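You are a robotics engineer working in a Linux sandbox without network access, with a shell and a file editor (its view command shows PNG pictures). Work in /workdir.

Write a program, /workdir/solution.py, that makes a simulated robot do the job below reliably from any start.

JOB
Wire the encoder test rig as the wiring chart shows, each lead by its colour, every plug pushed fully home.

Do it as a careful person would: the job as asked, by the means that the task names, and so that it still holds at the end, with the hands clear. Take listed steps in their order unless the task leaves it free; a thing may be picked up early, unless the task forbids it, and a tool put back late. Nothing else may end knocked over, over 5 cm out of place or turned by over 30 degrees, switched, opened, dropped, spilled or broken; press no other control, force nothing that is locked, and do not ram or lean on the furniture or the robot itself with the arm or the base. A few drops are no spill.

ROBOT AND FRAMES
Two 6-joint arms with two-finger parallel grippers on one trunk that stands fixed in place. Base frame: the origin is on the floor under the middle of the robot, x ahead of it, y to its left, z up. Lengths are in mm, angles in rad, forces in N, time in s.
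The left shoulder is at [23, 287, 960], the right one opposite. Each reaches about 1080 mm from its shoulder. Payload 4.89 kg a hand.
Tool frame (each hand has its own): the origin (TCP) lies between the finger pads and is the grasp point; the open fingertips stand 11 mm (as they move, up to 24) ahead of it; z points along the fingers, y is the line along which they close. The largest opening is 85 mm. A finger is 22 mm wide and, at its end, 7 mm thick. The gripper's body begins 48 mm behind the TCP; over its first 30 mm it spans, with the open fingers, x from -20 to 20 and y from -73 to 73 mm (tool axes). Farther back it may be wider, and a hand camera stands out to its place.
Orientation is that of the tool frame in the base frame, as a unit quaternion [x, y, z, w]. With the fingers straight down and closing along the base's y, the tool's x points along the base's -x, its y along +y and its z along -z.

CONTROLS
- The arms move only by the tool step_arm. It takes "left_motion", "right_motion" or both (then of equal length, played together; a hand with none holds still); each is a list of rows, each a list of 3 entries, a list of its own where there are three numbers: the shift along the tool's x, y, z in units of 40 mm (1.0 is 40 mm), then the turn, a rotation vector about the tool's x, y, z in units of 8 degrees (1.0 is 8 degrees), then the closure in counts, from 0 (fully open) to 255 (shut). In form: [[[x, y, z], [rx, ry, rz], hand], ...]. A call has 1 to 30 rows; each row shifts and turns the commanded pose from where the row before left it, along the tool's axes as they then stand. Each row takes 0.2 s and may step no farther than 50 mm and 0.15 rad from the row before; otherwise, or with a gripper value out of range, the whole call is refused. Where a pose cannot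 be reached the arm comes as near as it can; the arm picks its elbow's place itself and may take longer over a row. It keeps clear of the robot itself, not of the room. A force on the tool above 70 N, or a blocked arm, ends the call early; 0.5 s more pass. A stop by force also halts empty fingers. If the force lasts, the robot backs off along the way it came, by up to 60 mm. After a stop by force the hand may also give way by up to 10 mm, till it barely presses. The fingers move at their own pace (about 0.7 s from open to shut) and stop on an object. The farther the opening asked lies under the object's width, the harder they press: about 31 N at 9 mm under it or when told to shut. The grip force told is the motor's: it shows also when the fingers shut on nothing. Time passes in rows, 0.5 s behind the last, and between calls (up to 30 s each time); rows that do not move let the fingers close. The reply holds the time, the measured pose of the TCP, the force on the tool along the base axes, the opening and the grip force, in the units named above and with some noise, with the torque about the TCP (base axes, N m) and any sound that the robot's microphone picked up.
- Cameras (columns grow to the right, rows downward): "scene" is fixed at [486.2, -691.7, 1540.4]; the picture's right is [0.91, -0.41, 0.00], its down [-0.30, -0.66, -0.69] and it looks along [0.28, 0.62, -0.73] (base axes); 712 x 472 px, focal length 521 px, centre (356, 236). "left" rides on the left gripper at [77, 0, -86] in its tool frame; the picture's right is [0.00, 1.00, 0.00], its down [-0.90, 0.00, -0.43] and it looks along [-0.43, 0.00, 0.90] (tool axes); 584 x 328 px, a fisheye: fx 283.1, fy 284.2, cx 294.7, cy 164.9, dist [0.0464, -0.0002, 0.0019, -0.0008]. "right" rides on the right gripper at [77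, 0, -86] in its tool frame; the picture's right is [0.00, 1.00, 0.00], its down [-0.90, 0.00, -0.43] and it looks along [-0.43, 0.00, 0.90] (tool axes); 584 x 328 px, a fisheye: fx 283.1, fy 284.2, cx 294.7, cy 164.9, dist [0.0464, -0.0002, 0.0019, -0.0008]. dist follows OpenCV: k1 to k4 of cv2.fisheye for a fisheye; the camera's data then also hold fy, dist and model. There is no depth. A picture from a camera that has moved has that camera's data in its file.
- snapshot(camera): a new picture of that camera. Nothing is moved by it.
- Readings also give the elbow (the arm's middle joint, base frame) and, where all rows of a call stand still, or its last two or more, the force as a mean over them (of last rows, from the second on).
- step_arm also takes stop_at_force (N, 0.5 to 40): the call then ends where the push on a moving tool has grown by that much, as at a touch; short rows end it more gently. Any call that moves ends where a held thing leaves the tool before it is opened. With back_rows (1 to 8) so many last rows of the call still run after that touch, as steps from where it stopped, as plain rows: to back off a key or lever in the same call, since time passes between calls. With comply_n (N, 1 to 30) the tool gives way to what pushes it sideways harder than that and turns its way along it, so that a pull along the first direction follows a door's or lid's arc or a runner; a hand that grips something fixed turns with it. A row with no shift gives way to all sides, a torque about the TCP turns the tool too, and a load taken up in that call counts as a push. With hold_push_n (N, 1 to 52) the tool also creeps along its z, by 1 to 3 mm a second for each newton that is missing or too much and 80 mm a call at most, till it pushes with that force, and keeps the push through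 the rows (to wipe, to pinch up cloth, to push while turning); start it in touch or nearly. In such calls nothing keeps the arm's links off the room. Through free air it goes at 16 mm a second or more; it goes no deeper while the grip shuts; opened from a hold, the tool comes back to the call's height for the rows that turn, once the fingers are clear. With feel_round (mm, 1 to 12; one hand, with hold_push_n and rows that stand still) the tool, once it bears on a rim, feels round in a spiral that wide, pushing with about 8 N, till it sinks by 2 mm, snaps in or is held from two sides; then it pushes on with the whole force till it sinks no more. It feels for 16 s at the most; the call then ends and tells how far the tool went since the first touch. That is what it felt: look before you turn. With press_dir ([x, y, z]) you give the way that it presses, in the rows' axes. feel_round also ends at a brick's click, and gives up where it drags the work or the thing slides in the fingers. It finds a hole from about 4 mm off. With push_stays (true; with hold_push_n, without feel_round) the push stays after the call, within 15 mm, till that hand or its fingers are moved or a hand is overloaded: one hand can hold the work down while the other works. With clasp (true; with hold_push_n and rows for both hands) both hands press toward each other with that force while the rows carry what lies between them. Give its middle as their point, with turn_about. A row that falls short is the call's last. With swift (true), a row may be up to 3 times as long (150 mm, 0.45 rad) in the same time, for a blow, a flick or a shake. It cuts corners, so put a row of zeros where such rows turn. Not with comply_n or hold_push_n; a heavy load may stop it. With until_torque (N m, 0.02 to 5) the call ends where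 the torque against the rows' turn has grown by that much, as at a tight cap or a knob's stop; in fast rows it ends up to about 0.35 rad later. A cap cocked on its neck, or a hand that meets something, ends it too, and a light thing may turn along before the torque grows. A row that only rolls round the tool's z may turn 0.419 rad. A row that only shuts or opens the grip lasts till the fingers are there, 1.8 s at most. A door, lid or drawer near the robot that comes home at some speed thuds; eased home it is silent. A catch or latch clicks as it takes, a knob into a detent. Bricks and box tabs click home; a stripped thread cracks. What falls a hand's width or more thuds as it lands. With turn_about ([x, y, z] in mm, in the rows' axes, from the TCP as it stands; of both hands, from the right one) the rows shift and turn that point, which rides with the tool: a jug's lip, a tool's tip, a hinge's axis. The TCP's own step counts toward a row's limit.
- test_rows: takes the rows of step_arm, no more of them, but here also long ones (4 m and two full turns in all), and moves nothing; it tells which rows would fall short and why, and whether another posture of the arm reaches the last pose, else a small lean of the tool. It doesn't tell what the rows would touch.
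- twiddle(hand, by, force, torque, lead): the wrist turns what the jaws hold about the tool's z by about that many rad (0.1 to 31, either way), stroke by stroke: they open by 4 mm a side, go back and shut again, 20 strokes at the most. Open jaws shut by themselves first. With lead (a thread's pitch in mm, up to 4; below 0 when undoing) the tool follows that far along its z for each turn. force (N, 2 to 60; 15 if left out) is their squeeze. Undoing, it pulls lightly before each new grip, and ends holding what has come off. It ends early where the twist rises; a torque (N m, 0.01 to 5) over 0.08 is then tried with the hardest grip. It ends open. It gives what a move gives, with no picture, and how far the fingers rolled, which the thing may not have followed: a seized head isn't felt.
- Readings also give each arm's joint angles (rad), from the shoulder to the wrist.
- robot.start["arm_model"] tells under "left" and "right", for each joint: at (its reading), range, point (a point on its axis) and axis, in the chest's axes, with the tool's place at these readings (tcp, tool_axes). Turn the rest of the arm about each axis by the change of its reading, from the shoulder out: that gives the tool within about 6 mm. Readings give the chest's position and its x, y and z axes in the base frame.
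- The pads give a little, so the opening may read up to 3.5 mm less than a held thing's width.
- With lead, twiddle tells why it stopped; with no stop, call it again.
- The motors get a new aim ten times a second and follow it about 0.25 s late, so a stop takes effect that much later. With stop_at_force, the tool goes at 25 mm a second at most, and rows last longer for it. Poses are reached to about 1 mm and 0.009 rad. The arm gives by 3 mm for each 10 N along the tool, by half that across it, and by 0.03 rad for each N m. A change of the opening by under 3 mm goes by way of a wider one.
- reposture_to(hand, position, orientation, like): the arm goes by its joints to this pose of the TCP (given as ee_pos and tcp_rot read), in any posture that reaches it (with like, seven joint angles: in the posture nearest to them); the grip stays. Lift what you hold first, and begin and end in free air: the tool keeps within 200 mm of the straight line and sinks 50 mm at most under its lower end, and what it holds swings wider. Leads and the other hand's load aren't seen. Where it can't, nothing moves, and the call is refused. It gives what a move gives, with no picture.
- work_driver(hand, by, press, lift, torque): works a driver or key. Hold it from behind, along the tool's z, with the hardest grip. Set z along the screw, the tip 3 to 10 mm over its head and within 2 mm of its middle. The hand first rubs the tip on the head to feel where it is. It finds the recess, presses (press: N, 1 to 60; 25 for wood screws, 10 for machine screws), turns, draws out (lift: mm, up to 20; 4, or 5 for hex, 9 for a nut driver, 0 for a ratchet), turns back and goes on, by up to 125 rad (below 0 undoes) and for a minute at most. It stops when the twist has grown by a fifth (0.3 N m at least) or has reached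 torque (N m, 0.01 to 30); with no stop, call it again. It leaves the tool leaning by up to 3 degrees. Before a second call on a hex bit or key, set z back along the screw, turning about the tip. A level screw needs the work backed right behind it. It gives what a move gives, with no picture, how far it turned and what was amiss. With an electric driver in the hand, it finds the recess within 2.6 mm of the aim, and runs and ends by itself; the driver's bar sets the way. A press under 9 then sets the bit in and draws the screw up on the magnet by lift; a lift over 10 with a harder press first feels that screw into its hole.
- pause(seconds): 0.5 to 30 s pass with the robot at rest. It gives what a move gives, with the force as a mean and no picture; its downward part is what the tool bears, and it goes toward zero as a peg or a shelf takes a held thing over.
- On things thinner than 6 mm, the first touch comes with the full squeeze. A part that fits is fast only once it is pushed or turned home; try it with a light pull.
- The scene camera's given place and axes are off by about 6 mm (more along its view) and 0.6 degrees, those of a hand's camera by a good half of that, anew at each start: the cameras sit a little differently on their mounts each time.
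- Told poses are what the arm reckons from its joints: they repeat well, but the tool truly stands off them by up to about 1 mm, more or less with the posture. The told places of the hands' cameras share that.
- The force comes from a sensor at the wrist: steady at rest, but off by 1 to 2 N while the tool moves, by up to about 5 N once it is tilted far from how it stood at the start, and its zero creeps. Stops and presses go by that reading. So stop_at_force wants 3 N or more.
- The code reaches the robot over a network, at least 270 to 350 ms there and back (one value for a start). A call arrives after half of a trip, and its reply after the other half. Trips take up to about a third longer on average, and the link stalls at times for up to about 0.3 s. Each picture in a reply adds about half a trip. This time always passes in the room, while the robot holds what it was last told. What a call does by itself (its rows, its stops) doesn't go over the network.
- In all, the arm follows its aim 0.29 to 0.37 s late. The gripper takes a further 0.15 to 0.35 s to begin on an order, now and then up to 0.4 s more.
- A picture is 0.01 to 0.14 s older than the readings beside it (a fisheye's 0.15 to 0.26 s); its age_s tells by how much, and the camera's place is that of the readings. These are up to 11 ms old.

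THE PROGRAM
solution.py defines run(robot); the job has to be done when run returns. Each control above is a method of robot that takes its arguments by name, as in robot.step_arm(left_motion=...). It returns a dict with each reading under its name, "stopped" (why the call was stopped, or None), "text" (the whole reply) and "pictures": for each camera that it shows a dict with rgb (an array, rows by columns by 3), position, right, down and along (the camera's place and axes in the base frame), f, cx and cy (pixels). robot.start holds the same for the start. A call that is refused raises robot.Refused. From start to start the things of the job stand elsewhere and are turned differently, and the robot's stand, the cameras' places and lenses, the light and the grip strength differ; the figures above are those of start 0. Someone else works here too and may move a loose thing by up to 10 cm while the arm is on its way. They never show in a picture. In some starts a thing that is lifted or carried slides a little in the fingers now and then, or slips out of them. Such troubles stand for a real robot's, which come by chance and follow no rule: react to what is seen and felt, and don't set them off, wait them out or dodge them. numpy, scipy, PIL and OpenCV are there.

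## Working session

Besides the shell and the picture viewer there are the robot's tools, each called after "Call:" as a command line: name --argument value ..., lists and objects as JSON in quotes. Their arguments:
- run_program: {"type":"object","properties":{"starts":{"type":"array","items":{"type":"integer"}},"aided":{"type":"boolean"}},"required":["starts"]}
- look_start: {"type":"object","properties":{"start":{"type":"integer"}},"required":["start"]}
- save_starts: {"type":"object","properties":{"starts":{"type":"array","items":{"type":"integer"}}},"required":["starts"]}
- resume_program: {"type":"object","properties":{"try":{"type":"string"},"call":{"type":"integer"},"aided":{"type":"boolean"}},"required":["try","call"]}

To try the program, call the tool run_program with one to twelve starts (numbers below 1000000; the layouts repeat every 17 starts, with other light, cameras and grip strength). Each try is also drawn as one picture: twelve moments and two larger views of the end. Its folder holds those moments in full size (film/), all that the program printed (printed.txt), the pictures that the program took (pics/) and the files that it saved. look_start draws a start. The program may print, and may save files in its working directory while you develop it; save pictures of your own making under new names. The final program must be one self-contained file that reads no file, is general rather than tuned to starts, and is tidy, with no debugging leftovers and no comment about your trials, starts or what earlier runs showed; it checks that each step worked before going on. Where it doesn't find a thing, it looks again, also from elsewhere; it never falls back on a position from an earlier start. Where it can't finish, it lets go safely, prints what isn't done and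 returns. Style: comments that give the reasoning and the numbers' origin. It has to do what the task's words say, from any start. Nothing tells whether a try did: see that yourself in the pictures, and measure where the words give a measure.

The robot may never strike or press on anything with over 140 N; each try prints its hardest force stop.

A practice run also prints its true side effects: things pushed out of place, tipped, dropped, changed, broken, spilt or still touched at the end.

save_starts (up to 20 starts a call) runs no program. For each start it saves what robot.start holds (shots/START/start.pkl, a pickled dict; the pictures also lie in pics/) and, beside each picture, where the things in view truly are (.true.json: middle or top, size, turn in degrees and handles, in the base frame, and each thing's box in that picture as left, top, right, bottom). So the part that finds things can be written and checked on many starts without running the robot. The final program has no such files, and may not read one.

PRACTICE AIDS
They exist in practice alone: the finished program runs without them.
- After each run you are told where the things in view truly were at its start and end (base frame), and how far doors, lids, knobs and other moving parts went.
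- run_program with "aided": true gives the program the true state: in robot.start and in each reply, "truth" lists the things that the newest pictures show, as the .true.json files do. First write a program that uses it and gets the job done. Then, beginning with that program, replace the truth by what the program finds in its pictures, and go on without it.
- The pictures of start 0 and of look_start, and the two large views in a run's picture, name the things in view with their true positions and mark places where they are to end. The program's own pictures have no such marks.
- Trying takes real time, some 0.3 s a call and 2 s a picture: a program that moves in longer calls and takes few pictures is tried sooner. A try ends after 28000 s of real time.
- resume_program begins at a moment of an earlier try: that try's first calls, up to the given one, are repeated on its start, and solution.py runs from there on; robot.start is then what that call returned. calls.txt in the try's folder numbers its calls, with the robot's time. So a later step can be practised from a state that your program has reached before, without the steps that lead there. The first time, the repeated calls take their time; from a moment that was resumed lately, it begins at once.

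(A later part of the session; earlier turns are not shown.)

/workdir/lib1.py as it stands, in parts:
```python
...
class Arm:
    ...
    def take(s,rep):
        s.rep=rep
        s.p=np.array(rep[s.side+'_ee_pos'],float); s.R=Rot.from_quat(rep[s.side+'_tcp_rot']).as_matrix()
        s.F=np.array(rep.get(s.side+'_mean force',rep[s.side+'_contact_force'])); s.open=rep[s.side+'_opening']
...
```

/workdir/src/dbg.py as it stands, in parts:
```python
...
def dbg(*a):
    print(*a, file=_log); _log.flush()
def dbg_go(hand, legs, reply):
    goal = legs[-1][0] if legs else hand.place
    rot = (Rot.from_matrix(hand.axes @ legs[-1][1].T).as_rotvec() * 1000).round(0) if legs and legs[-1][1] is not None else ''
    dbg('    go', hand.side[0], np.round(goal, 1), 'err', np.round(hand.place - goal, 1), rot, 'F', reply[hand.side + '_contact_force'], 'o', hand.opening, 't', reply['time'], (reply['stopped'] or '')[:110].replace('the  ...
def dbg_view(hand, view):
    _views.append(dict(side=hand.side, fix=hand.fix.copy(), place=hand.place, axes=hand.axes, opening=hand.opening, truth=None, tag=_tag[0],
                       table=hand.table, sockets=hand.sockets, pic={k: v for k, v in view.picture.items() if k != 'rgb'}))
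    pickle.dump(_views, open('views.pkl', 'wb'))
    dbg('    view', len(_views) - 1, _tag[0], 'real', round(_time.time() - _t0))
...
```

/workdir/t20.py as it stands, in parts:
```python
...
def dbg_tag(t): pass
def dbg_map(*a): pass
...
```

```bash
cd /workdir && cat src/b_see.py src/dbg.py build.sh; sed -n 288,297p src/c_job.py
```

```text
COLOURS = ["red", "yellow", "green", "blue", "black", "white"]
HUES = [0.0, 0.87, 2.35, -2.45]


def disc(radius):
    return cv2.getStructuringElement(cv2.MORPH_ELLIPSE, (int(radius) * 2 + 1,) * 2)


def hue_maps(ratio):
    r, g, b = np.moveaxis(ratio, -1, 0)
    p, q = r - (g + b) / 2, (g - b) * 0.866
    chroma, hue = np.hypot(p, q), np.arctan2(q, p)
    return [chroma * ramp(np.cos(hue - h), 0.87, 0.93) for h in HUES], ramp(chroma, 0.25, 0.12)


def colour_maps(rgb, valid, grain):
    chequer = np.uint8(255 * (np.indices(valid.shape).sum(0) % 2))[..., None]
    rim = np.ones((int(2 / grain) * 2 + 1,) * 2)
    bare = valid
    for window in (30, 20):
        ground = cv2.medianBlur(np.where(bare[..., None], rgb, chequer), int(window / grain) * 2 + 1) + np.float32(8)
        ratio = (rgb + np.float32(8)) / ground
        chromas, grey = hue_maps(ratio)
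        maps = [ramp(c, 0.1, 0.35) * ramp(c / (cv2.dilate(c, disc(4 / grain)) + 1e-6), 0.25, 0.6) for c in chromas]
        light = ratio.mean(-1)
        black = grey * ramp(light, 0.72, 0.42)
        bare = valid & (cv2.dilate(np.max(maps + [black], 0), rim) < 0.6)
    white = grey * ramp((light - 1) / np.clip(263 / ground.mean(-1) - 1, 0.08, 0.25), 0.2, 0.8)
    black = np.maximum(black, cv2.morphologyEx(black, cv2.MORPH_CLOSE, disc(3 / grain)) * (np.max(maps, 0) < 0.3))
    return np.float32(maps + [black, white]), ratio


def read_chart(view, middle):
    up, left = np.meshgrid(np.arange(300, 0, -1.0), np.arange(350, -350, -1.0), indexing="ij")
    rgb = view.sample(middle + np.stack([170 + up * np.sin(0.35), left, 40 + up * np.cos(0.35)], -1)) + np.float32(8)
    ratio = rgb / np.percentile(rgb[:, 150:550], 85, axis=(0, 1))
    blue = np.uint8(hue_maps(ratio)[0][3] > 0.175)
    blue = cv2.morphologyEx(cv2.morphologyEx(blue, cv2.MORPH_CLOSE, np.ones((15, 15))), cv2.MORPH_OPEN, np.ones((25, 25)))
    blocks = cv2.connectedComponentsWithStats(blue)[2][1:]
    blocks = [b for b in blocks if 90 < b[2] < 200 and b[1] + b[3] < len(blue) - 20]
    if not blocks:
        return None
    x, y, width, height, _ = max(blocks, key=lambda b: b[4])
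    strip = rgb[y + height + 4:y + height + 13].mean(0)
    strip /= np.percentile(strip[x:x + width], 75, axis=0)
    ink = ndimage.uniform_filter1d(1 - strip.min(-1), 9)
    fits = [np.clip(np.round(x + width / 2 + shift - (ROW - ROW[7]) * width / 187.5 * scale).astype(int), 0, len(ink) - 1)
            for shift in range(-4, 5) for scale in np.arange(0.95, 1.05, 0.005)]
    columns = max(fits, key=lambda c: np.sqrt(ink[c].clip(0)).sum())
    stubs = ndimage.uniform_filter1d(strip, 3, axis=0)[columns]
    chromas, grey = hue_maps(stubs)
    maps = [ramp(c, 0.1, 0.35) for c in chromas]
    wiring, free = {}, set(range(len(ROW)))
    for colour, score in zip(COLOURS, maps + [grey * (1 - stubs.mean(-1)), ink[columns] * 8]):
        first, second, third, *_ = sorted(free, key=lambda j: -score[j])
        dbg('  chart', colour, first, second, score[[first, second, third]])  #DBG
        if score[second] < max(0.2, 1.6 * score[third]):
            return None
        wiring[colour] = sorted([first, second])
        free -= {first, second}
    return wiring


def plug_shape(a, b, lean=(0, 0), soft=1.0):
    def box(a, b, first, last, half):
        return ramp(np.minimum(np.minimum(a - first, last - a), half - np.abs(b)), -soft, soft)

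    shape = np.maximum(box(a, b, -23, -12, 3.5), box(a, b, -40, -21, 2))
    for h in (-5.5, -4, -2, 0, 2, 4, 5.5):
        shape = np.maximum(shape, box(a + lean[0] * h, b + lean[1] * h, -14, 14, np.sqrt(36 - h * h)))
    return shape


def patch(first, last, near, far):
    a, b = np.meshgrid(np.arange(first, last + 0.1), np.arange(near, far + 0.1))
    return np.r_[a.ravel(), a.ravel()], np.r_[b.ravel(), -b.ravel()]


def placed(pose, points):
    (a, b), c, s = points, np.cos(pose[2]), np.sin(pose[2])
    return np.stack([pose[0] + a * c - b * s, pose[1] + a * s + b * c], -1)


AROUND_PLUG = patch(-32, 22, 0.5, 10)


class Sheet:
    def __init__(self, low, high, z, grain):
        self.low, self.grain = np.array(low, float), grain
        x, y = np.meshgrid(*(np.arange(a, b, grain) for a, b in zip(low, high)), indexing="ij")
        self.points = np.stack([x, y, np.full_like(x, z)], -1)
        self.maps = np.zeros((len(COLOURS),) + x.shape, np.float32)
        self.tint = np.ones(x.shape + (3,), np.float32)
        self.seen = np.zeros(x.shape, np.float32)
        self.eyes = self.points + 300 * UP
        self.sure = {}

    def paint(self, view, allowed):
        valid = view.shows(self.points) & allowed
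        maps, tint = colour_maps(view.sample(self.points), valid, self.grain)
        self.maps[:, valid], self.tint[valid] = maps[:, valid], tint[valid]
        self.seen[valid], self.eyes[valid] = 1, view.place
        marks = self.maps > 0.65
        marks[4:] &= ~self.spread(self.maps[:4].max(0) > 0.5, 2)
        for colour, mark in zip(COLOURS, marks):
            patches, _ = ndimage.label(self.spread(mark, 2))
            self.sure[colour] = mark & (np.bincount(patches[mark], minlength=patches.max() + 1) * self.grain ** 2 > 70)[patches]
        self.rgb = np.where(valid[..., None], view.sample(self.points), getattr(self, 'rgb', 0))  #DBG

    def forget(self, colour, around, radius):
        self.layer(colour)[np.linalg.norm(self.points[..., :2] - around[:2], axis=-1) < radius] = 0

    def spread(self, image, reach):
        return ndimage.maximum_filter(image, int(reach / self.grain) * 2 + 1)

    def layer(self, colour):
        return self.maps[COLOURS.index(colour)]

    def others(self, colour):
        return np.delete(self.maps, COLOURS.index(colour), 0).max(0)

    def at(self, image, xy):
        cells = (np.atleast_2d(xy)[..., :2] - self.low) / self.grain
        return ndimage.map_coordinates(image, np.moveaxis(cells, -1, 0), order=1, output=float)

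    def fit_plug(self, colour, guess):
        layer, guess = self.layer(colour), np.array(guess, float)
        cell = tuple(np.clip(((guess[:2] - self.low) / self.grain).astype(int), 0, np.array(layer.shape) - 1))
        sight = Rot.from_euler("z", -guess[2]).apply(self.eyes[cell] - self.points[cell])
        shape = plug_shape(*AROUND_PLUG, sight[:2] / sight[2], max(0.8, np.linalg.norm(sight) / 250))

        bare = self.seen * ~np.any([mark for c, mark in self.sure.items() if c != colour], 0)

        def misfit(pose):
            points = placed(pose, AROUND_PLUG)
            seen = self.at(bare, points) > 0.99
            if seen.mean() < 0.5:
                return 0
            model, values = (v[seen] - v[seen].mean() for v in (shape, self.at(layer, points)))
            return -model @ values / (np.linalg.norm(model) + 1e-6) / (np.linalg.norm(values) + 1) * (shape[seen].sum() / shape.sum()) ** 0.3

        fit = minimize(misfit, guess, method="Nelder-Mead", options=dict(
            initial_simplex=np.vstack([guess, guess + np.diag([2, 2, 0.15])]), xatol=0.05, fatol=1e-4))
        return -fit.fun, np.r_[fit.x[:2], wrap(fit.x[2])]

    def fit_cable(self, colour, guess):
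        layer, core, flanks = self.layer(colour), patch(-11, 11, 0.5, 1.5), patch(-11, 11, 3.5, 4.5)
        poses = [np.r_[placed(guess, (0, aside)), guess[2] + turn]
                 for aside in np.arange(-9, 9.1, 0.5) for turn in np.arange(-0.3, 0.31, 0.06)]
        return max(((self.at(layer, placed(p, core)).mean() - self.at(layer, placed(p, flanks)).mean(), p)
                    for p in poses), key=lambda f: f[0])

    def blockers(self, colour, pose, grip):
        near, wide = (placed(pose, patch(-17, 10, start, grip.opening / 2 + 8.5)) for start in (0.5, grip.width / 2 + 5))
        return {c for c in COLOURS if self.at(self.sure[c], wide if c == colour else near).sum() > 8}

    def covers(self, colour, path):
        tints = np.stack([self.at(self.tint[..., i], path) for i in range(3)], -1)
        misfit = {c: np.linalg.norm(tints - np.median(self.tint[mark], 0), axis=-1)
                  for c, mark in self.sure.items() if mark.any()}
        limit = np.minimum(0.75 * misfit.pop(colour, np.inf), 1.5 * np.linalg.norm(tints - 1, axis=-1))
        covered = {c: (misfit[c] < limit) & (self.at(self.spread(self.sure[c], 9), path) > 0.5) for c in misfit}
        return {c: np.flatnonzero(mask) for c, mask in covered.items() if mask.sum() > 1}

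    def plugs(self, colour, least):
        layer = self.layer(colour)
        thick = cv2.GaussianBlur(cv2.erode(layer, disc(2 / self.grain)), (0, 0), 3 / self.grain)
        peaks = np.argwhere((thick == self.spread(thick, 6)) & (thick > 0.15))
        shape = plug_shape(*AROUND_PLUG)
        found, best = [], []
        for cell in sorted(map(tuple, peaks), key=lambda c: -thick[c])[:10]:
            x, y, _ = self.points[cell]
            yaw = max(np.arange(0, 6.28, 0.2),
                      key=lambda t: (shape - shape.mean()) @ self.at(layer, placed((x, y, t), AROUND_PLUG)))
            found += [self.fit_plug(colour, (x, y, t)) for t in (yaw, yaw + np.pi)]
        for score, pose in sorted(found, key=lambda f: -f[0] - 0.015 * np.cos(f[1][2])):
            offsets = [Rot.from_euler("z", -p[2]).apply(pose - p)[:2] for _, p in best]
            if score > least and not any(abs(a) < 35 and abs(b) < 10 for a, b in offsets):
                best.append((score, pose))
        return best

    def trace(self, colour, plug):
        worth = np.max([cv2.GaussianBlur(self.layer(colour), (0, 0), 1.5), 0.3 * self.others(colour),
                        0.3 * (1 - self.seen)], 0)
        bends = np.array([-0.45, -0.3, -0.15, -0.06, 0, 0.06, 0.15, 0.3, 0.45])
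        paths, scores = np.array([[np.r_[placed(plug, (-20, 0)), plug[2]]]]), np.zeros(1)
        for _ in range(38):
            yaw = (paths[:, -1, 2, None] + bends).ravel()
            ends = np.repeat(paths[:, -1, :2], len(bends), 0) - 5 * np.stack([np.cos(yaw), np.sin(yaw)], -1)
            scores = (scores[:, None] - 1.5 * bends ** 2).ravel() + self.at(worth, ends)
            order = np.argsort(-scores)
            _, first = np.unique(np.round(np.c_[ends / 1.5, yaw / 0.15])[order], axis=0, return_index=True)
            keep = order[np.sort(first)[:150]]
            paths = np.concatenate([paths[keep // len(bends)], np.c_[ends, yaw][keep, None]], 1)
            scores = scores[keep]
        return np.c_[paths[0, :, :2], ndimage.uniform_filter1d(paths[0, :, 2], 4, mode="nearest")][:-4]


def find_edge(view, middle):
    x, y = np.meshgrid(np.arange(-200, -420, -1.0), np.arange(-150, 150, 3.0), indexing="ij")
    points = np.stack([middle[0] + x, view.place[1] + y, 0 * x + middle[2] - SOCKET_HEIGHT], -1)
    profile = np.log(np.median(view.sample(points), 1) + 8)
    return points[(np.abs(profile[8:] - profile[:-8]).max(-1) > 0.2).argmax() + 7, 0, 0]


import pickle, time as _time
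_log = open('log.txt', 'w')
_views = []
_t0 = _time.time()
_tag = ['']
np.set_printoptions(suppress=True, precision=2, linewidth=200)
def dbg(*a):
    print(*a, file=_log); _log.flush()
def dbg_go(hand, legs, reply):
    goal = legs[-1][0] if legs else hand.place
    rot = (Rot.from_matrix(hand.axes @ legs[-1][1].T).as_rotvec() * 1000).round(0) if legs and legs[-1][1] is not None else ''
    dbg('    go', hand.side[0], np.round(goal, 1), 'err', np.round(hand.place - goal, 1), rot, 'F', reply[hand.side + '_contact_force'], 'o', hand.opening, 't', reply['time'], (reply['stopped'] or '')[:110].replace('the force on the tool changed by as much as was asked; the commanded pose now lies on', 'FORCE'), hand.heard)
def dbg_view(hand, view):
    _views.append(dict(side=hand.side, fix=hand.fix.copy(), place=hand.place, axes=hand.axes, opening=hand.opening, truth=None, tag=_tag[0],
                       table=hand.table, sockets=hand.sockets, pic={k: v for k, v in view.picture.items() if k != 'rgb'}))
    pickle.dump(_views, open('views.pkl', 'wb'))
    dbg('    view', len(_views) - 1, _tag[0], 'real', round(_time.time() - _t0))
def dbg_tag(t): _tag[0] = t
_maps = [0]
def dbg_map(job, plugs):
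    sh = job.sheet; b = np.uint8(sh.rgb[..., ::-1]).copy()
    px = lambda q: np.int32(((np.array(q)[..., :2] - sh.low) / sh.grain)[..., ::-1] * 16)
    for p in plugs:
        cv2.polylines(b, [px(placed(p.pose, (np.array([-14, 14, 28, 14, -14.]), np.array([6, 6, 0, -6, -6.]))))], True, (0, 255, 255) if p.free else (255, 0, 255), 1, cv2.LINE_AA, 4)
        for q in p.cable[::2]: cv2.circle(b, tuple(px(q).tolist()), 16, (0, 0, 0), -1, cv2.LINE_AA, 4)
    cv2.imwrite('map%02d.jpg' % _maps[0], b)
    dbg('  map', _maps[0], [(p.colour, p.pose[:2].round().tolist(), round(np.degrees(p.pose[2])), 'free' if p.free else 'BLK', p.under) for p in plugs])
    _maps[0] += 1


#!/bin/sh
cd /workdir; cat src/a_base.py src/b_see.py src/dbg.py src/c_job.py > solution.py; python3 -m py_compile solution.py && python3 -m pyflakes solution.py 2>/dev/null; true
                if 4 <= k < len(own) - 2 and own[k - 2:k + 3].min() > 0.4 and pose[0] > self.edge + 18
                and abs(wrap(plug.cable[k + 2, 2] - plug.cable[k - 2, 2])) < 0.8
                and not self.is_spoilt(pose) and self.clears_boxes(self.easy(pose), BY_CABLE)
                and not self.sheet.blockers(plug.colour, pose, BY_CABLE)]

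    @staticmethod
    def easy(pose, turn=0.0):
        return np.r_[pose[:2], wrap(2 * pose[2] + turn) / 2 - turn / 2]

    def find_hooks(self, colours, leads):
```

```bash
cd /workdir && cat > src/a_base.py <<'EOF'
"""Wires the encoder test rig as its chart shows.

Four instruments stand in a row and face the robot with 14 sockets. Six leads lie loose in front of them, often
across each other. The program

1. finds the row of sockets, matches each hand's camera to it and reads the chart;
2. maps the bench from above, makes one move and maps again, till no plug lies loose. A move either plugs one end
   of a lead in or prepares for that: it parts tangled leads, draws a lead out of the way, or walks a lead towards
   its sockets, since a lead is too short to reach them from everywhere;
3. presses on every plug once more and feels whether it is home.

Lengths are in mm, angles in rad and forces in N, in the base frame. A pose on the bench is (x, y, yaw); a plug's
pose is the middle of its body and the way its pin points. Depth is the distance in front of the instruments.
"""

import itertools
from collections import Counter, namedtuple

import cv2
import numpy as np
from scipy import ndimage
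from scipy.optimize import least_squares, minimize
from scipy.spatial.transform import Rotation as Rot

# Sizes of the parts, as measured with the hand cameras. Where the parts stand is found anew each time.
# A plug has a pin 14 long, a body of 28 x 12 and a strain relief of 9 x 7. A cable is 4 thick and 290 long.
# A socket shows as a light ring, 16 across, round a dark hole, 5 across.
SOCKETS = ["IN", "OUT", "+5V", "EARTH", "0V", "V+", "V-", "A", "B", "GND", "TRIG", "CH1", "CH2", "COM"]
ROW = -np.cumsum([0, 50, 63.5, 36, 36, 57, 36, 36, 36, 36, 59, 36, 36, 36])
ROW -= ROW.mean()  # y of each socket from the middle of the row, from left to right
SOCKET_HEIGHT = 32.0  # over the bench
BOX_HEIGHT = 75.0

TILT = 0.21  # the hand leans back this much to plug in, so that the gripper's body clears the instruments
TIP_AHEAD = 24.3  # nearly shut fingertips stand this far ahead of the TCP
FORWARD, UP = np.array([1.0, 0.0, 0.0]), np.array([0.0, 0.0, 1.0])


# ---------------------------------------------------------------- Geometry, cameras and hands

def heading(yaw):
    return np.array([np.cos(yaw), np.sin(yaw), 0.0])


def wrap(angle):
    return (angle + np.pi) % (2 * np.pi) - np.pi


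def ramp(x, low, high):
    """A soft threshold: 0 at low, 1 at high."""
    return np.clip((x - low) / (high - low), 0, 1)


def placed(pose, points):
    """Base-frame (x, y) of points given as (ahead, left) of a pose."""
    (a, b), c, s = points, np.cos(pose[2]), np.sin(pose[2])
    return np.stack([pose[0] + a * c - b * s, pose[1] + a * s + b * c], -1)


def hand_axes(yaw=0.0, tilt=TILT):
    """Tool axes with the fingers down, their tips tilted towards yaw, closing across that direction."""
    return Rot.from_euler("yz", [-tilt, yaw]).as_matrix() @ np.diag([-1.0, 1.0, -1.0])


def tip_drop(tilt):
    """How far the lowest corner of a fingertip (22 wide) lies under the TCP."""
    return TIP_AHEAD * np.cos(tilt) + 11 * np.sin(tilt)


class View:
    """A hand camera's picture. fix corrects the camera's mount: a shift in mm and a turn in mrad, in its axes."""

    def __init__(self, picture, tool, fix):
        self.picture, self.tool = picture, tool
        self.rgb = picture["rgb"]
        u, _, vt = np.linalg.svd(np.array([picture["right"], picture["down"], picture["along"]], float).T)
        told = u @ vt  # the told axes are rounded; this is the nearest true rotation
        self.place = np.array(picture["position"], float) + told @ fix[:3]
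        self.axes = told @ Rot.from_rotvec(fix[3:6] / 1000).as_matrix()
        self.focal = np.array([picture["f"], picture["fy"]])
        self.centre = np.array([picture["cx"], picture["cy"]])

    def corrected(self, fix):
        return View(self.picture, self.tool, fix)

    def project(self, points):
        """Pixels of points, by OpenCV's fisheye model."""
        q = (np.asarray(points, float) - self.place) @ self.axes
        r = np.maximum(np.hypot(q[..., 0], q[..., 1]), 1e-9)
        t = np.arctan2(r, q[..., 2])
        k, t2 = self.picture["dist"], t * t
        t = t * (1 + t2 * (k[0] + t2 * (k[1] + t2 * (k[2] + t2 * k[3]))))
        return q[..., :2] * (t / r)[..., None] * self.focal + self.centre

    def sample(self, points):
        """Colours at a grid of points. A plane sampled so is seen square on and to scale."""
        uv = self.project(points).astype(np.float32)
        return cv2.remap(self.rgb, uv[..., 0], uv[..., 1], cv2.INTER_LINEAR)

    def shows(self, points, margin=1):
        """Which points lie in the picture and not behind the hand's own fingers."""
        uv = self.project(points)
        shown = np.all((uv >= margin) & (uv <= np.array(self.rgb.shape[1::-1]) - 1 - margin), axis=-1)
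        place, axes, opening = self.tool
        eye, ray = (self.place - place) @ axes, (points - self.place) @ axes
        # The tips draw back by 13 as they open. A finger counts as a wedge that widens towards the gripper's
        # body, 3 larger all round than it is; rays are tested in three slices across its width.
        tip = TIP_AHEAD - 13 * (opening / 85) ** 3 + 3
        for x in (14, 0, -14):
            t = (x - eye[0]) / np.minimum(ray[..., 0], -1e-6)
            aside, behind = np.abs(eye[1] + t * ray[..., 1]) - opening / 2, tip - eye[2] - t * ray[..., 2]
            shown &= ~((t < 1) & (behind > 0) & (aside < 16 + behind) & ((aside > -3 - behind / 5) | (behind > 50)))
        return shown


class Hand:
    """One arm with its gripper and camera, moved by legs of (place, axes) in the base frame."""

    def __init__(self, robot, side):
        self.robot, self.side = robot, side
        self.sign = 1 if side == "left" else -1
        self.closure, self.heard = 0, ""
        self.fix = np.zeros(6)
        # The told poses of each arm are off by up to 1 mm, so each hand measures the bench and sockets for itself.
        self.table = self.sockets = None
        self.read(robot.start)

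    def read(self, reply):
        self.place = np.array(reply[self.side + "_ee_pos"], float)
        self.axes = Rot.from_quat(reply[self.side + "_tcp_rot"]).as_matrix()
        self.opening = reply[self.side + "_opening"]

    def rows(self, legs, step, swing):
        """Rows of at most step mm and swing rad along straight legs. Axes of None stay as they are."""
        place, axes, rows = self.place, self.axes, []
        for goal, goal_axes in legs:
            turn = np.zeros(3) if goal_axes is None else Rot.from_matrix(axes.T @ goal_axes).as_rotvec()
            n = max(1, int(np.ceil(max(np.linalg.norm(goal - place) / step, np.linalg.norm(turn) / swing))))
            for _ in range(n):
                shift = axes.T @ (goal - place) / n
                rows.append([(shift / 40).tolist(), (np.degrees(turn / n) / 8).tolist(), self.closure])
                axes = axes @ Rot.from_rotvec(turn / n).as_matrix()
            place = goal
        return rows

    def travel(self, legs, step=45, opening=None, rest=1, **options):
        """Moves along the legs, then stands still for rest rows. False if something stopped the hand."""
        if opening is not None:
            # The opening reads 86.6 less 0.342 for each count.
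            self.closure = 255 if opening <= 0 else int(np.clip(round((86.6 - opening) / 0.342), 0, 255))
        rows = self.rows(legs, step, 0.13) + [[[0, 0, 0], [0, 0, 0], self.closure]] * rest
        self.heard = ""
        for i in range(0, len(rows), 30):
            reply = self.robot.step_arm(**{self.side + "_motion": rows[i:i + 30]}, **options)
            self.read(reply)
            self.heard += str(reply.get("heard", ""))
            if reply["stopped"]:
                dbg_go(self, legs, reply)  #DBG
                return False
        dbg_go(self, legs, reply)  #DBG
        return True

    def go(self, place, axes=None, **options):
        return self.travel([(place, axes)], **options)

    def grip(self, opening):
        self.travel([], opening=opening)

    def reaches(self, legs):
        reply = self.robot.test_rows(**{self.side + "_motion": self.rows(legs, 1000, 1.0)})
        if "fall short" in reply["text"]: dbg('  REACH', self.side, [l[0].round() for l in legs], reply["text"][:200])  #DBG
        return "fall short" not in reply["text"]

    def look(self):
        picture = self.robot.snapshot(camera=self.side)["pictures"][self.side]
        dbg_view(self, View(picture, (self.place, self.axes, self.opening), self.fix))  #DBG
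        return View(picture, (self.place, self.axes, self.opening), self.fix)


# ---------------------------------------------------------------- Finding the sockets

def ring_template(grain, half):
    """A socket's ring at grain mm a cell, blurred by 1 mm as in a picture."""
    g = np.arange(-half, half + grain / 2, grain)
    r = np.hypot(*np.meshgrid(g, g))
    ring = np.clip((8 - r) / grain + 0.5, 0, 1) * np.clip((r - 2.5) / grain + 0.5, 0, 1)
    return cv2.GaussianBlur(ring.astype(np.float32), (0, 0), 1.0 / grain)


def ring_match(view, points, template):
    grey = view.sample(points).astype(np.float32).mean(-1)
    grey += np.indices(grey.shape).sum(0) % 2  # keeps the correlation defined where the picture is blank
    return cv2.matchTemplate(grey, template, cv2.TM_CCOEFF_NORMED)


def find_row(views):
    """The middle of the row of sockets, or None.

    Upright planes within the arms' reach are searched at bench height. Only in the plane of the instruments' fronts
    do all 14 rings show at their true spacing.
    """
    template = ring_template(2, 12)
    ys, zs = np.arange(-640, 640, 2.0), np.arange(740, 806, 2.0)
    y, z = np.meshgrid(ys, zs)
    steps = np.round((ROW - ROW.min()) / 2).astype(int)
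    found = []
    for x in np.arange(620, 1050, 6.0):
        points = np.stack([np.full_like(y, x), y, z], -1)
        match = cv2.dilate(np.max([ring_match(v, points, template) for v in views], 0), np.ones((3, 3)))
        n = match.shape[1] - steps.max()
        score = np.mean([match[:, i:i + n] for i in steps], 0)
        r, c = np.unravel_index(score.argmax(), score.shape)
        found.append((score[r, c], x, ys[c + 6] - ROW.min(), zs[r + 6]))  # 6 cells are half the template
    score, *middle = max(found)
    return np.array(middle) if score > 0.7 else None  # a row that is off by one instrument matches far less


def find_ring(view, guess, search):
    """The middle of an empty socket within search mm of the guess, or None. A partly hidden ring is refused."""
    grain, half = 0.5, 10.5
    g = np.arange(-half - search, half + search + grain / 2, grain)
    y, z = np.meshgrid(g, g)
    match = ring_match(view, guess + np.stack([0 * y, y, z], -1), ring_template(grain, half))
    r, c = np.unravel_index(match.argmax(), match.shape)
    if match[r, c] < 0.88 or not (0 < r < len(match) - 1 and 0 < c < len(match) - 1):
        return None

    def peak(before, top, after):
        return 0.5 * (before - after) / (before - 2 * top + after)  # of a parabola through three cells

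    cell = np.array([0, c + peak(*match[r, c - 1:c + 2]), r + peak(*match[r - 1:r + 2, c])])
    return guess + cell * grain - [0, search, search]


def find_gap(view):
    """A point midway between the empty finger pads, and the picture's column at which that middle truly shows."""
    place, axes, _ = view.tool
    y, z = np.meshgrid(np.arange(-250, 251) / 10, np.arange(2.0, 14))
    profile = view.sample(place + np.stack([0 * y + 5, y, z], -1) @ axes.T).mean((0, 2))
    # The fingers mirror each other, so the slope's convolution with itself is lowest at twice their middle.
    # Its cell 500 stands for no offset and each cell for 0.05 mm; 6 mm are searched either way.
    slope = np.gradient(np.log(profile + 10))
    middle = (np.convolve(slope, slope)[380:621].argmin() - 120) / 20
    return place + axes @ [5, 0, 8], view.project(place + axes @ [5, middle, 8])[0]


def row_points(row):
    """All sockets from the row's middle and its two slopes in mrad."""
    return row[:3] + np.outer(ROW, [row[3] / 1000, 1, row[4] / 1000])


def calibrate(views, gap_view, middle, touch):
    """Fits the camera's mount (6 numbers) and the row (5 numbers) together; None if they don't fit.

    A pin has to come within 1.4 mm of its hole's middle, and the told place of a camera is off by several times
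    that. Views of the rings from all sides settle most of it. The touch on the bench settles the height, and the
    fingers in the picture settle the sideways offset between camera and grip.
    """
    state = np.r_[np.zeros(6), middle, 0, 0]
    for search in (17, 10, 4, 4):  # from just under half the sockets' spacing down
        sockets, seen = row_points(state[6:]), []
        for view in (v.corrected(state) for v in views):
            rings = {j: find_ring(view, s, search) for j, s in enumerate(sockets)
                     if abs(s[1] - view.place[1]) < 260 and view.shows(s, 10)}
            rings = {j: view.project(r) for j, r in rings.items() if r is not None}
            if rings:
                seen.append((view, list(rings), np.array(list(rings.values()))))
        if len(seen) < (1 if search > 4 else 4):
            return None
        gap, column = find_gap(gap_view.corrected(state))

        def misfit(s):
            row = row_points(s[6:])
            errors = [(v.corrected(s).project(row[js]) - uv).ravel() for v, js, uv in seen]
            height = s[8] + s[10] / 1000 * (touch[1] - s[7]) - touch[2] - SOCKET_HEIGHT
            centring = gap_view.corrected(s).project(gap)[0] - column
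            # The mount is drawn weakly to its told place; touch and fingers weigh as much as ten pixels each.
            return np.concatenate(errors + [s[:3] / 30, s[3:6] / 50, [height * 10, centring * 10]])

        fit = least_squares(misfit, state, loss="soft_l1", f_scale=0.5)
        state = fit.x
    dbg('calib', state.round(2), len(fit.fun) // 2, np.median(np.abs(fit.fun)).round(2), fit.fun[-2:])  #DBG
    return state if np.median(np.abs(fit.fun)) < 0.6 else None  # 0.6 px are 0.4 mm at the distance of these views


EOF
cat > src/b_see.py <<'EOF'
# ---------------------------------------------------------------- Colours and the chart

COLOURS = ["red", "yellow", "green", "blue", "black", "white"]
HUES = [0.0, 0.87, 2.35, -2.45]  # of the first four, as angles on the colour wheel


def disc(radius):
    return cv2.getStructuringElement(cv2.MORPH_ELLIPSE, (int(radius) * 2 + 1,) * 2)


def hue_maps(ratio):
    """The chroma in each of the four hues (within about 25 degrees of it), and how grey a colour is.

    ratio is the colour divided by that of its grey or white ground, which cancels light and colour cast.
    """
    r, g, b = np.moveaxis(ratio, -1, 0)
    p, q = r - (g + b) / 2, (g - b) * np.sqrt(3) / 2
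    chroma, hue = np.hypot(p, q), np.arctan2(q, p)
    return [chroma * ramp(np.cos(hue - h), 0.87, 0.93) for h in HUES], ramp(chroma, 0.25, 0.12)


def colour_maps(rgb, valid, grain):
    """For a picture of the bench from above: a map from 0 to 1 for each colour, and the tint against the bench."""
    # The bench's colour is the median over a window several plugs wide. Cells that are unseen, or that the first
    # pass finds on a lead, are filled half with black and half with white, which leaves a median as it is.
    chequer = np.uint8(255 * (np.indices(valid.shape).sum(0) % 2))[..., None]
    rim = np.ones((int(2 / grain) * 2 + 1,) * 2)
    bare = valid
    for window in (30, 20):
        ground = cv2.medianBlur(np.where(bare[..., None], rgb, chequer), int(window / grain) * 2 + 1) + np.float32(8)
        ratio = (rgb + np.float32(8)) / ground  # the 8 grey levels keep the grain in dark places from showing as hue
        chromas, grey = hue_maps(ratio)
        # An edge is put at about half the strongest chroma nearby, so that blur doesn't widen a lead.
        maps = [ramp(c, 0.1, 0.35) * ramp(c / (cv2.dilate(c, disc(4 / grain)) + 1e-6), 0.25, 0.6) for c in chromas]
        light = ratio.mean(-1)
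        black = grey * ramp(light, 0.72, 0.42)  # darker than a lead's shadow
        bare = valid & (cv2.dilate(np.max(maps + [black], 0), rim) < 0.6)
    # On a brightly lit bench white is clipped, so it is judged by the headroom that is left.
    white = grey * ramp((light - 1) / np.clip((255 + 8) / ground.mean(-1) - 1, 0.08, 0.25), 0.2, 0.8)
    # Closing fills the highlight along a black plug.
    black = np.maximum(black, cv2.morphologyEx(black, cv2.MORPH_CLOSE, disc(3 / grain)) * (np.max(maps, 0) < 0.3))
    return np.float32(maps + [black, white]), ratio


def read_chart(view, middle):
    """The two sockets of each colour, or None if the chart doesn't read clearly.

    The chart draws the instruments with their sockets spaced as in the row, and each lead as a line that drops from
    its two sockets. So a strip just under the drawn instruments crosses each used socket's line in its own colour.
    """
    # The board stands about 170 behind the fronts and leans back by 20 degrees.
    up, left = np.meshgrid(np.arange(300, 0, -1.0), np.arange(350, -350, -1.0), indexing="ij")
    rgb = view.sample(middle + np.stack([170 + up * np.sin(0.35), left, 40 + up * np.cos(0.35)], -1)) + np.float32(8)
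    ratio = rgb / np.percentile(rgb[:, 150:550], 85, axis=(0, 1))
    # The drawn encoder jig gives place and scale. It is the one broad blue block, once its lettering is closed and
    # the thin lines are opened away; it is centred on socket A and stands for 187.5 mm of the row.
    blue = cv2.morphologyEx(np.uint8(hue_maps(ratio)[0][3] > 0.175), cv2.MORPH_CLOSE, np.ones((15, 15)))
    blocks = cv2.connectedComponentsWithStats(cv2.morphologyEx(blue, cv2.MORPH_OPEN, np.ones((25, 25))))[2][1:]
    blocks = [b for b in blocks if 90 < b[2] < 200 and b[1] + b[3] < len(blue) - 20]
    if not blocks:
        return None
    x, y, width, height, _ = max(blocks, key=lambda b: b[4])
    strip = rgb[y + height + 4:y + height + 13].mean(0)
    strip /= np.percentile(strip[x:x + width], 75, axis=0)
    ink = ndimage.uniform_filter1d(1 - strip.min(-1), 9)
    offsets = (ROW[SOCKETS.index("A")] - ROW) * width / 187.5
    fits = [np.clip(np.round(x + width / 2 + shift + offsets * scale).astype(int), 0, len(ink) - 1)
            for shift in range(-4, 5) for scale in np.arange(0.95, 1.05, 0.005)]
    columns = max(fits, key=lambda c: np.sqrt(ink[c].clip(0)).sum())
    stubs = ndimage.uniform_filter1d(strip, 3, axis=0)[columns]
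    chromas, grey = hue_maps(stubs)
    # White comes last: its line shows only by a thin outline, as faint ink among the sockets that are left.
    scores = [ramp(c, 0.1, 0.35) for c in chromas] + [grey * (1 - stubs.mean(-1)), ink[columns] * 8]
    wiring, free = {}, set(range(len(ROW)))
    for colour, score in zip(COLOURS, scores):
        first, second, third, *_ = sorted(free, key=lambda j: -score[j])
        dbg('  chart', colour, first, second, score[[first, second, third]])  #DBG
        if score[second] < max(0.2, 1.6 * score[third]):  # exactly two sockets have to stand out
            return None
        wiring[colour] = sorted([first, second])
        free -= {first, second}
    return wiring


# ---------------------------------------------------------------- Mapping the bench

def find_edge(view, middle):
    """x of the bench's front edge: the first step of a fifth in brightness, going from the leads to the robot."""
    x, y = np.meshgrid(np.arange(-200, -420, -1.0), np.arange(-150, 150, 3.0), indexing="ij")
    points = np.stack([middle[0] + x, view.place[1] + y, 0 * x + middle[2] - SOCKET_HEIGHT], -1)
    profile = np.log(np.median(view.sample(points), 1) + 8)  # the median along the edge ignores the leads
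    return points[(np.abs(profile[8:] - profile[:-8]).max(-1) > 0.2).argmax() + 7, 0, 0]


def plug_shape(ahead, left, lean=(0, 0), soft=1.0):
    """How a plug's coloured parts cover these points. Seen at a slant (lean), its round body shows wider."""
    def box(a, b, first, last, half):
        return ramp(np.minimum(np.minimum(a - first, last - a), half - np.abs(b)), -soft, soft)

    shape = np.maximum(box(ahead, left, -23, -12, 3.5), box(ahead, left, -40, -21, 2))  # strain relief and cable
    for h in (-5.5, -4, -2, 0, 2, 4, 5.5):  # the body, in slices over and under its axis
        shape = np.maximum(shape, box(ahead + lean[0] * h, left + lean[1] * h, -14, 14, np.sqrt(6 ** 2 - h ** 2)))
    return shape


def patch(first, last, near, far):
    """Points 1 mm apart, from first to last ahead of a pose and from near to far on both its sides."""
    a, b = np.meshgrid(np.arange(first, last + 0.1), np.arange(near, far + 0.1))
    return np.r_[a.ravel(), a.ravel()], np.r_[b.ravel(), -b.ravel()]


AROUND_PLUG = patch(-32, 22, 0.5, 10)  # a plug with a margin of bare bench


class Sheet:
    """A map of the leads in the level plane z, at grain mm a cell, painted from pictures."""

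    def __init__(self, low, high, z, grain):
        self.low, self.grain = np.array(low, float), grain
        x, y = np.meshgrid(*(np.arange(a, b, grain) for a, b in zip(low, high)), indexing="ij")
        self.points = np.stack([x, y, np.full_like(x, z)], -1)
        self.maps = np.zeros((len(COLOURS),) + x.shape, np.float32)
        self.tint = np.ones(x.shape + (3,), np.float32)
        self.seen = np.zeros(x.shape, np.float32)
        self.eyes = self.points + 300 * UP  # from where each cell was seen
        self.sure = {}  # for each colour, the cells that surely belong to its lead

    def paint(self, view, allowed):
        valid = view.shows(self.points) & allowed
        maps, tint = colour_maps(view.sample(self.points), valid, self.grain)
        self.maps[:, valid], self.tint[valid] = maps[:, valid], tint[valid]
        self.seen[valid], self.eyes[valid] = 1, view.place
        # Black and white don't count at the rim of a coloured lead, where they are its shadow or gloss. Patches
        # under 70 mm2 don't count either: they are smaller than 2 cm of cable, like the gleam of a pin.
        marks = self.maps > 0.65
        marks[4:] &= ~self.spread(self.maps[:4].max(0) > 0.5, 2)
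        for colour, mark in zip(COLOURS, marks):
            patches, count = ndimage.label(self.spread(mark, 2))
            areas = np.bincount(patches[mark], minlength=count + 1) * self.grain ** 2
            self.sure[colour] = mark & (areas > 70)[patches]
        self.rgb = np.where(valid[..., None], view.sample(self.points), getattr(self, 'rgb', 0))  #DBG

    def forget(self, colour, around, radius):
        """Wipes a lead off the map where it may have moved, so that it has to be seen anew."""
        self.layer(colour)[np.linalg.norm(self.points[..., :2] - around[:2], axis=-1) < radius] = 0

    def spread(self, image, reach):
        return ndimage.maximum_filter(image, int(reach / self.grain) * 2 + 1)

    def layer(self, colour):
        return self.maps[COLOURS.index(colour)]

    def others(self, colour):
        return np.delete(self.maps, COLOURS.index(colour), 0).max(0)

    def at(self, image, xy):
        cells = (np.atleast_2d(xy)[..., :2] - self.low) / self.grain
        return ndimage.map_coordinates(image, np.moveaxis(cells, -1, 0), order=1, output=float)

    def fit_plug(self, colour, guess):
        """The correlation with a plug's shape, and the pose near the guess at which it is best."""
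        layer, guess = self.layer(colour), np.array(guess, float)
        cell = tuple(np.clip(((guess[:2] - self.low) / self.grain).astype(int), 0, np.array(layer.shape) - 1))
        sight = Rot.from_euler("z", -guess[2]).apply(self.eyes[cell] - self.points[cell])
        shape = plug_shape(*AROUND_PLUG, sight[:2] / sight[2], max(0.8, np.linalg.norm(sight) / 250))  # 1 px of blur
        bare = self.seen * ~np.any([mark for c, mark in self.sure.items() if c != colour], 0)

        def misfit(pose):
            # What other leads hide is left out, at a small price, so that a half covered plug is still found.
            points = placed(pose, AROUND_PLUG)
            seen = self.at(bare, points) > 0.99
            if seen.mean() < 0.5:
                return 0
            model, values = (v[seen] - v[seen].mean() for v in (shape, self.at(layer, points)))
            correlation = model @ values / (np.linalg.norm(model) + 1e-6) / (np.linalg.norm(values) + 1)
            return -correlation * (shape[seen].sum() / shape.sum()) ** 0.3

        fit = minimize(misfit, guess, method="Nelder-Mead", options=dict(
            initial_simplex=np.vstack([guess, guess + np.diag([2, 2, 0.15])]), xatol=0.05, fatol=1e-4))
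        return -fit.fun, np.r_[fit.x[:2], wrap(fit.x[2])]

    def fit_cable(self, colour, guess):
        """The contrast between a finger's width of cable and its flanks, and the best pose near the guess."""
        layer, core, flanks = self.layer(colour), patch(-11, 11, 0.5, 1.5), patch(-11, 11, 3.5, 4.5)
        poses = [np.r_[placed(guess, (0, aside)), guess[2] + turn]
                 for aside in np.arange(-9, 9.1, 0.5) for turn in np.arange(-0.3, 0.31, 0.06)]
        return max(((self.at(layer, placed(p, core)).mean() - self.at(layer, placed(p, flanks)).mean(), p)
                    for p in poses), key=lambda fit: fit[0])

    def plugs(self, colour, least):
        """Poses of this colour's plugs that match by more than least, the best first."""
        layer = self.layer(colour)
        thick = cv2.GaussianBlur(cv2.erode(layer, disc(2 / self.grain)), (0, 0), 3 / self.grain)  # without cables
        peaks = np.argwhere((thick == self.spread(thick, 6)) & (thick > 0.15))
        shape = plug_shape(*AROUND_PLUG)
        found, best = [], []
        for cell in sorted(map(tuple, peaks), key=lambda c: -thick[c])[:10]:
            x, y, _ = self.points[cell]
            yaw = max(np.arange(0, 6.28, 0.2),
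                      key=lambda t: (shape - shape.mean()) @ self.at(layer, placed((x, y, t), AROUND_PLUG)))
            found += [self.fit_plug(colour, (x, y, t)) for t in (yaw, yaw + np.pi)]
        # Where both ways round match alike, the pin is taken to point forward. Fits that overlap are one plug.
        for score, pose in sorted(found, key=lambda fit: -fit[0] - 0.015 * np.cos(fit[1][2])):
            offsets = [Rot.from_euler("z", -other[2]).apply(pose - other)[:2] for other in best]
            if score > least and not any(abs(a) < 35 and abs(b) < 10 for a, b in offsets):
                best.append(pose)
        return best

    def trace(self, colour, plug):
        """Poses 5 mm apart along a plug's cable, to just past its middle, each pointing back to the plug.

        A beam search keeps the 150 best distinct paths. Bends cost, and other leads or unseen bench earn a little,
        since the cable may run on under them. The last steps, which nothing after them confirms, are dropped.
        """
        worth = np.max([cv2.GaussianBlur(self.layer(colour), (0, 0), 1.5), 0.3 * self.others(colour),
                        0.3 * (1 - self.seen)], 0)
        bends = np.array([-0.45, -0.3, -0.15, -0.06, 0, 0.06, 0.15, 0.3, 0.45])
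        paths, scores = np.array([[np.r_[placed(plug, (-20, 0)), plug[2]]]]), np.zeros(1)
        for _ in range(38):
            yaw = (paths[:, -1, 2, None] + bends).ravel()
            ends = np.repeat(paths[:, -1, :2], len(bends), 0) - 5 * np.stack([np.cos(yaw), np.sin(yaw)], -1)
            scores = (scores[:, None] - 1.5 * bends ** 2).ravel() + self.at(worth, ends)
            order = np.argsort(-scores)
            _, first = np.unique(np.round(np.c_[ends / 1.5, yaw / 0.15])[order], axis=0, return_index=True)
            keep = order[np.sort(first)[:150]]
            paths = np.concatenate([paths[keep // len(bends)], np.c_[ends, yaw][keep, None]], 1)
            scores = scores[keep]
        return np.c_[paths[0, :, :2], ndimage.uniform_filter1d(paths[0, :, 2], 4, mode="nearest")][:-4]

    def blockers(self, colour, pose, grip):
        """The colours that lie where the fingers (22 x 7, with a margin) would come down for this grip."""
        outer = grip.opening / 2 + 8.5
        whole, beside = (placed(pose, patch(-17, 10, inner, outer)) for inner in (0.5, grip.width / 2 + 5))
        return {c for c in COLOURS if self.at(self.sure[c], beside if c == colour else whole).sum() > 8}

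    def covers(self, colour, path):
        """For each lead that lies over this one, the steps of the path at which it does.

        There the path shows the other lead's tint more nearly than its own or the bench's.
        """
        tints = np.stack([self.at(self.tint[..., i], path) for i in range(3)], -1)
        misfit = {c: np.linalg.norm(tints - np.median(self.tint[mark], 0), axis=-1)
                  for c, mark in self.sure.items() if mark.any()}
        limit = np.minimum(0.75 * misfit.pop(colour, np.inf), 1.5 * np.linalg.norm(tints - 1, axis=-1))
        covered = {c: (misfit[c] < limit) & (self.at(self.spread(self.sure[c], 9), path) > 0.5) for c in misfit}
        return {c: np.flatnonzero(mask) for c, mask in covered.items() if mask.sum() > 1}


EOF
cat > src/c_job.py <<'EOF'
# ---------------------------------------------------------------- The job

# A grip: the hand's tilt, the opening with which the fingers come down, and the width of what they take.
# About 3 mm of play a side cover the error of a near picture and still let the fingers in between close leads.
Grip = namedtuple("Grip", "tilt opening width")
TO_INSERT = Grip(TILT, 17.5, 12.0)
BY_BODY = Grip(0.0, 17.5, 12.0)
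BY_CABLE = Grip(0.0, 11.0, 4.0)

TOUCH = 4.0  # a light touch, safely over the force sensor's noise
SNAG = 10.0  # more than a lead drags with while it is carried
HOLDS_PLUG = 10.0  # fingers that stand wider than this hold a plug's body
PARKING = 205.0  # depth at which loose plugs wait: clear of the finished loops, and well on the bench
SIDE_LIMIT = 380.0  # no plug is laid farther from the row's middle; the bench ends at about 445
OUTLINE = np.array([[-45.0, -30, -14, 0, 14, 28], [0] * 6])  # points from a plug's cable to its pin's tip


def loop_depth(span):
    """How far a finished lead reaches out on the bench, from its length and the span between its sockets."""
    return 192 - 0.29 * span


def grip_place(pose, grip, table):
    """The TCP's place with the fingertips on the bench and the pads 3 mm behind a pose, 6 over the bench."""
    back = (tip_drop(grip.tilt) - 6) * np.tan(grip.tilt) + 3
    return np.r_[pose[:2], table + tip_drop(grip.tilt)] - back * heading(pose[2])


def easy(pose, turn=0.0):
    """An upright grip works either way round; this is the way that keeps the wrist nearest to straight."""
    return np.r_[pose[:2], wrap(2 * pose[2] + turn) / 2 - turn / 2]


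class Plug:
    """A loose plug on the map, with its half of the cable."""

    def __init__(self, sheet, colour, pose):
        self.colour, self.pose, self.y = colour, pose, pose[1]
        self.blockers = sheet.blockers(colour, pose, TO_INSERT)
        self.free = not self.blockers
        self.cable = sheet.trace(colour, pose)
        self.path = ndimage.zoom(np.vstack([pose, self.cable])[:, :2], (5, 1), order=1)  # in steps of about 1 mm
        self.covered = sheet.covers(colour, self.path)
        self.under = {c: int(steps[0] / 5) for c, steps in self.covered.items()}  # the first such step of the cable

    def direction(self, step):
        """The way to the plug at a step of the path."""
        return self.path[max(step - 15, 0)] - self.path[min(step + 20, len(self.path) - 1)]

    def unwind(self, left_end_seated):
        """Counts the yaw along the cable from the seated end, so that turning it to 0 leaves no twist in the loop."""
        far_end = self.cable[-1, 2] + wrap(np.pi - self.cable[-1, 2])
        self.pose[2] -= far_end + (np.pi if left_end_seated else -np.pi)


class Job:
    """What is known about the bench, and the moves. leads maps colours to their loose plugs, from left to right."""

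    def __init__(self, robot):
        self.hands = [Hand(robot, "left"), Hand(robot, "right")]
        self.active = None  # the hand over the bench
        self.middle = self.table = self.edge = None  # the row's middle, the bench's z and the x of its front edge
        self.sheet = self.viewed = None  # the map, and the y from which it was last painted
        self.wiring = None  # the two sockets of each colour, the left one first
        self.current = None  # the colour in work
        self.seated = set()  # sockets that hold their plug
        self.felt = {}  # for each socket, the hand that pressed its plug and how far the plug stood out
        self.spoilt = []  # poses at which a grip failed since a lead was last moved
        self.tries = Counter()  # bounds every kind of retry

    # ---- Moving about

    def park(self, hand):
        hand.travel([(np.r_[hand.place[:2], max(hand.place[2], 900)], None),
                     (np.array([520.0, hand.sign * 450, 1000]), hand_axes(0, 0))], rest=0)

    def take_turn(self, hand):
        """Only one hand is over the bench at a time; the other waits high up on its own side."""
        if self.active is not hand:
            self.park(self.hands[hand is self.hands[0]])
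            self.active = hand

    def approach(self, hand, place, axes, opening):
        """Goes to a place by way of a height that clears the instruments, and settles there for a picture."""
        self.take_turn(hand)
        clear = self.table + BOX_HEIGHT + 40
        if hand.place[2] < clear - 10:
            hand.go(np.r_[hand.place[:2], clear], rest=0)
        legs = [(np.r_[place[:2], clear], axes)] if place[2] < clear else []
        hand.travel(legs + [(np.array(place, float), axes)], opening=opening, rest=2)
        return np.linalg.norm(hand.place - place) < 5

    def hands_for(self, y):
        """Both hands, the nearer one first. The hand at work keeps its turn up to 50 mm past the middle."""
        favour = 50 * self.active.sign if self.active else 0
        return self.hands if y + favour > 0 else self.hands[::-1]

    def hand_to_carry(self, start, start_axes, goal, goal_axes):
        for hand in self.hands_for((start[1] + goal[1]) / 2):
            self.take_turn(hand)
            if hand.reaches([(start + 90 * UP, start_axes), (start, None), (goal, goal_axes)]):
                return hand
        return None

    def depth(self, point):
        return self.middle[0] - point[0]

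    def socket_y(self, j):
        return self.middle[1] + ROW[j]

    def socket_ys(self, colour):
        return [self.socket_y(j) for j in self.wiring[colour]]

    def open_sockets(self, colour):
        return [j for j in self.wiring[colour] if j not in self.seated]

    def in_sight(self, view, points):
        """Which points lie on the bench and not behind the block of the instruments."""
        low = np.array([self.middle[0] - 5, self.socket_y(-1) - 35, self.table - 10])
        high = np.array([self.middle[0] + 200, self.socket_y(0) + 35, self.table + BOX_HEIGHT + 5])
        ray = points - view.place + 1e-6
        a, b = (low - view.place) / ray, (high - view.place) / ray
        hidden = np.minimum(a, b).max(-1) < np.minimum(np.maximum(a, b).min(-1), 1)
        return ~hidden & (points[..., 0] > self.edge + 4)

    def clears_boxes(self, pose, grip):
        """Whether the corners of fingertips, knuckles, body and camera stay in front of or over the instruments."""
        corners = np.array([(11, 18, 24), (-11, 18, 24), (-16, 40, -25), (16, 62, -52), (-16, 62, -52), (100, 30, -66)])
        corners = np.vstack([corners, corners * [1, -1, 1]])
        points = grip_place(pose, grip, self.table) + corners @ hand_axes(pose[2], grip.tilt).T
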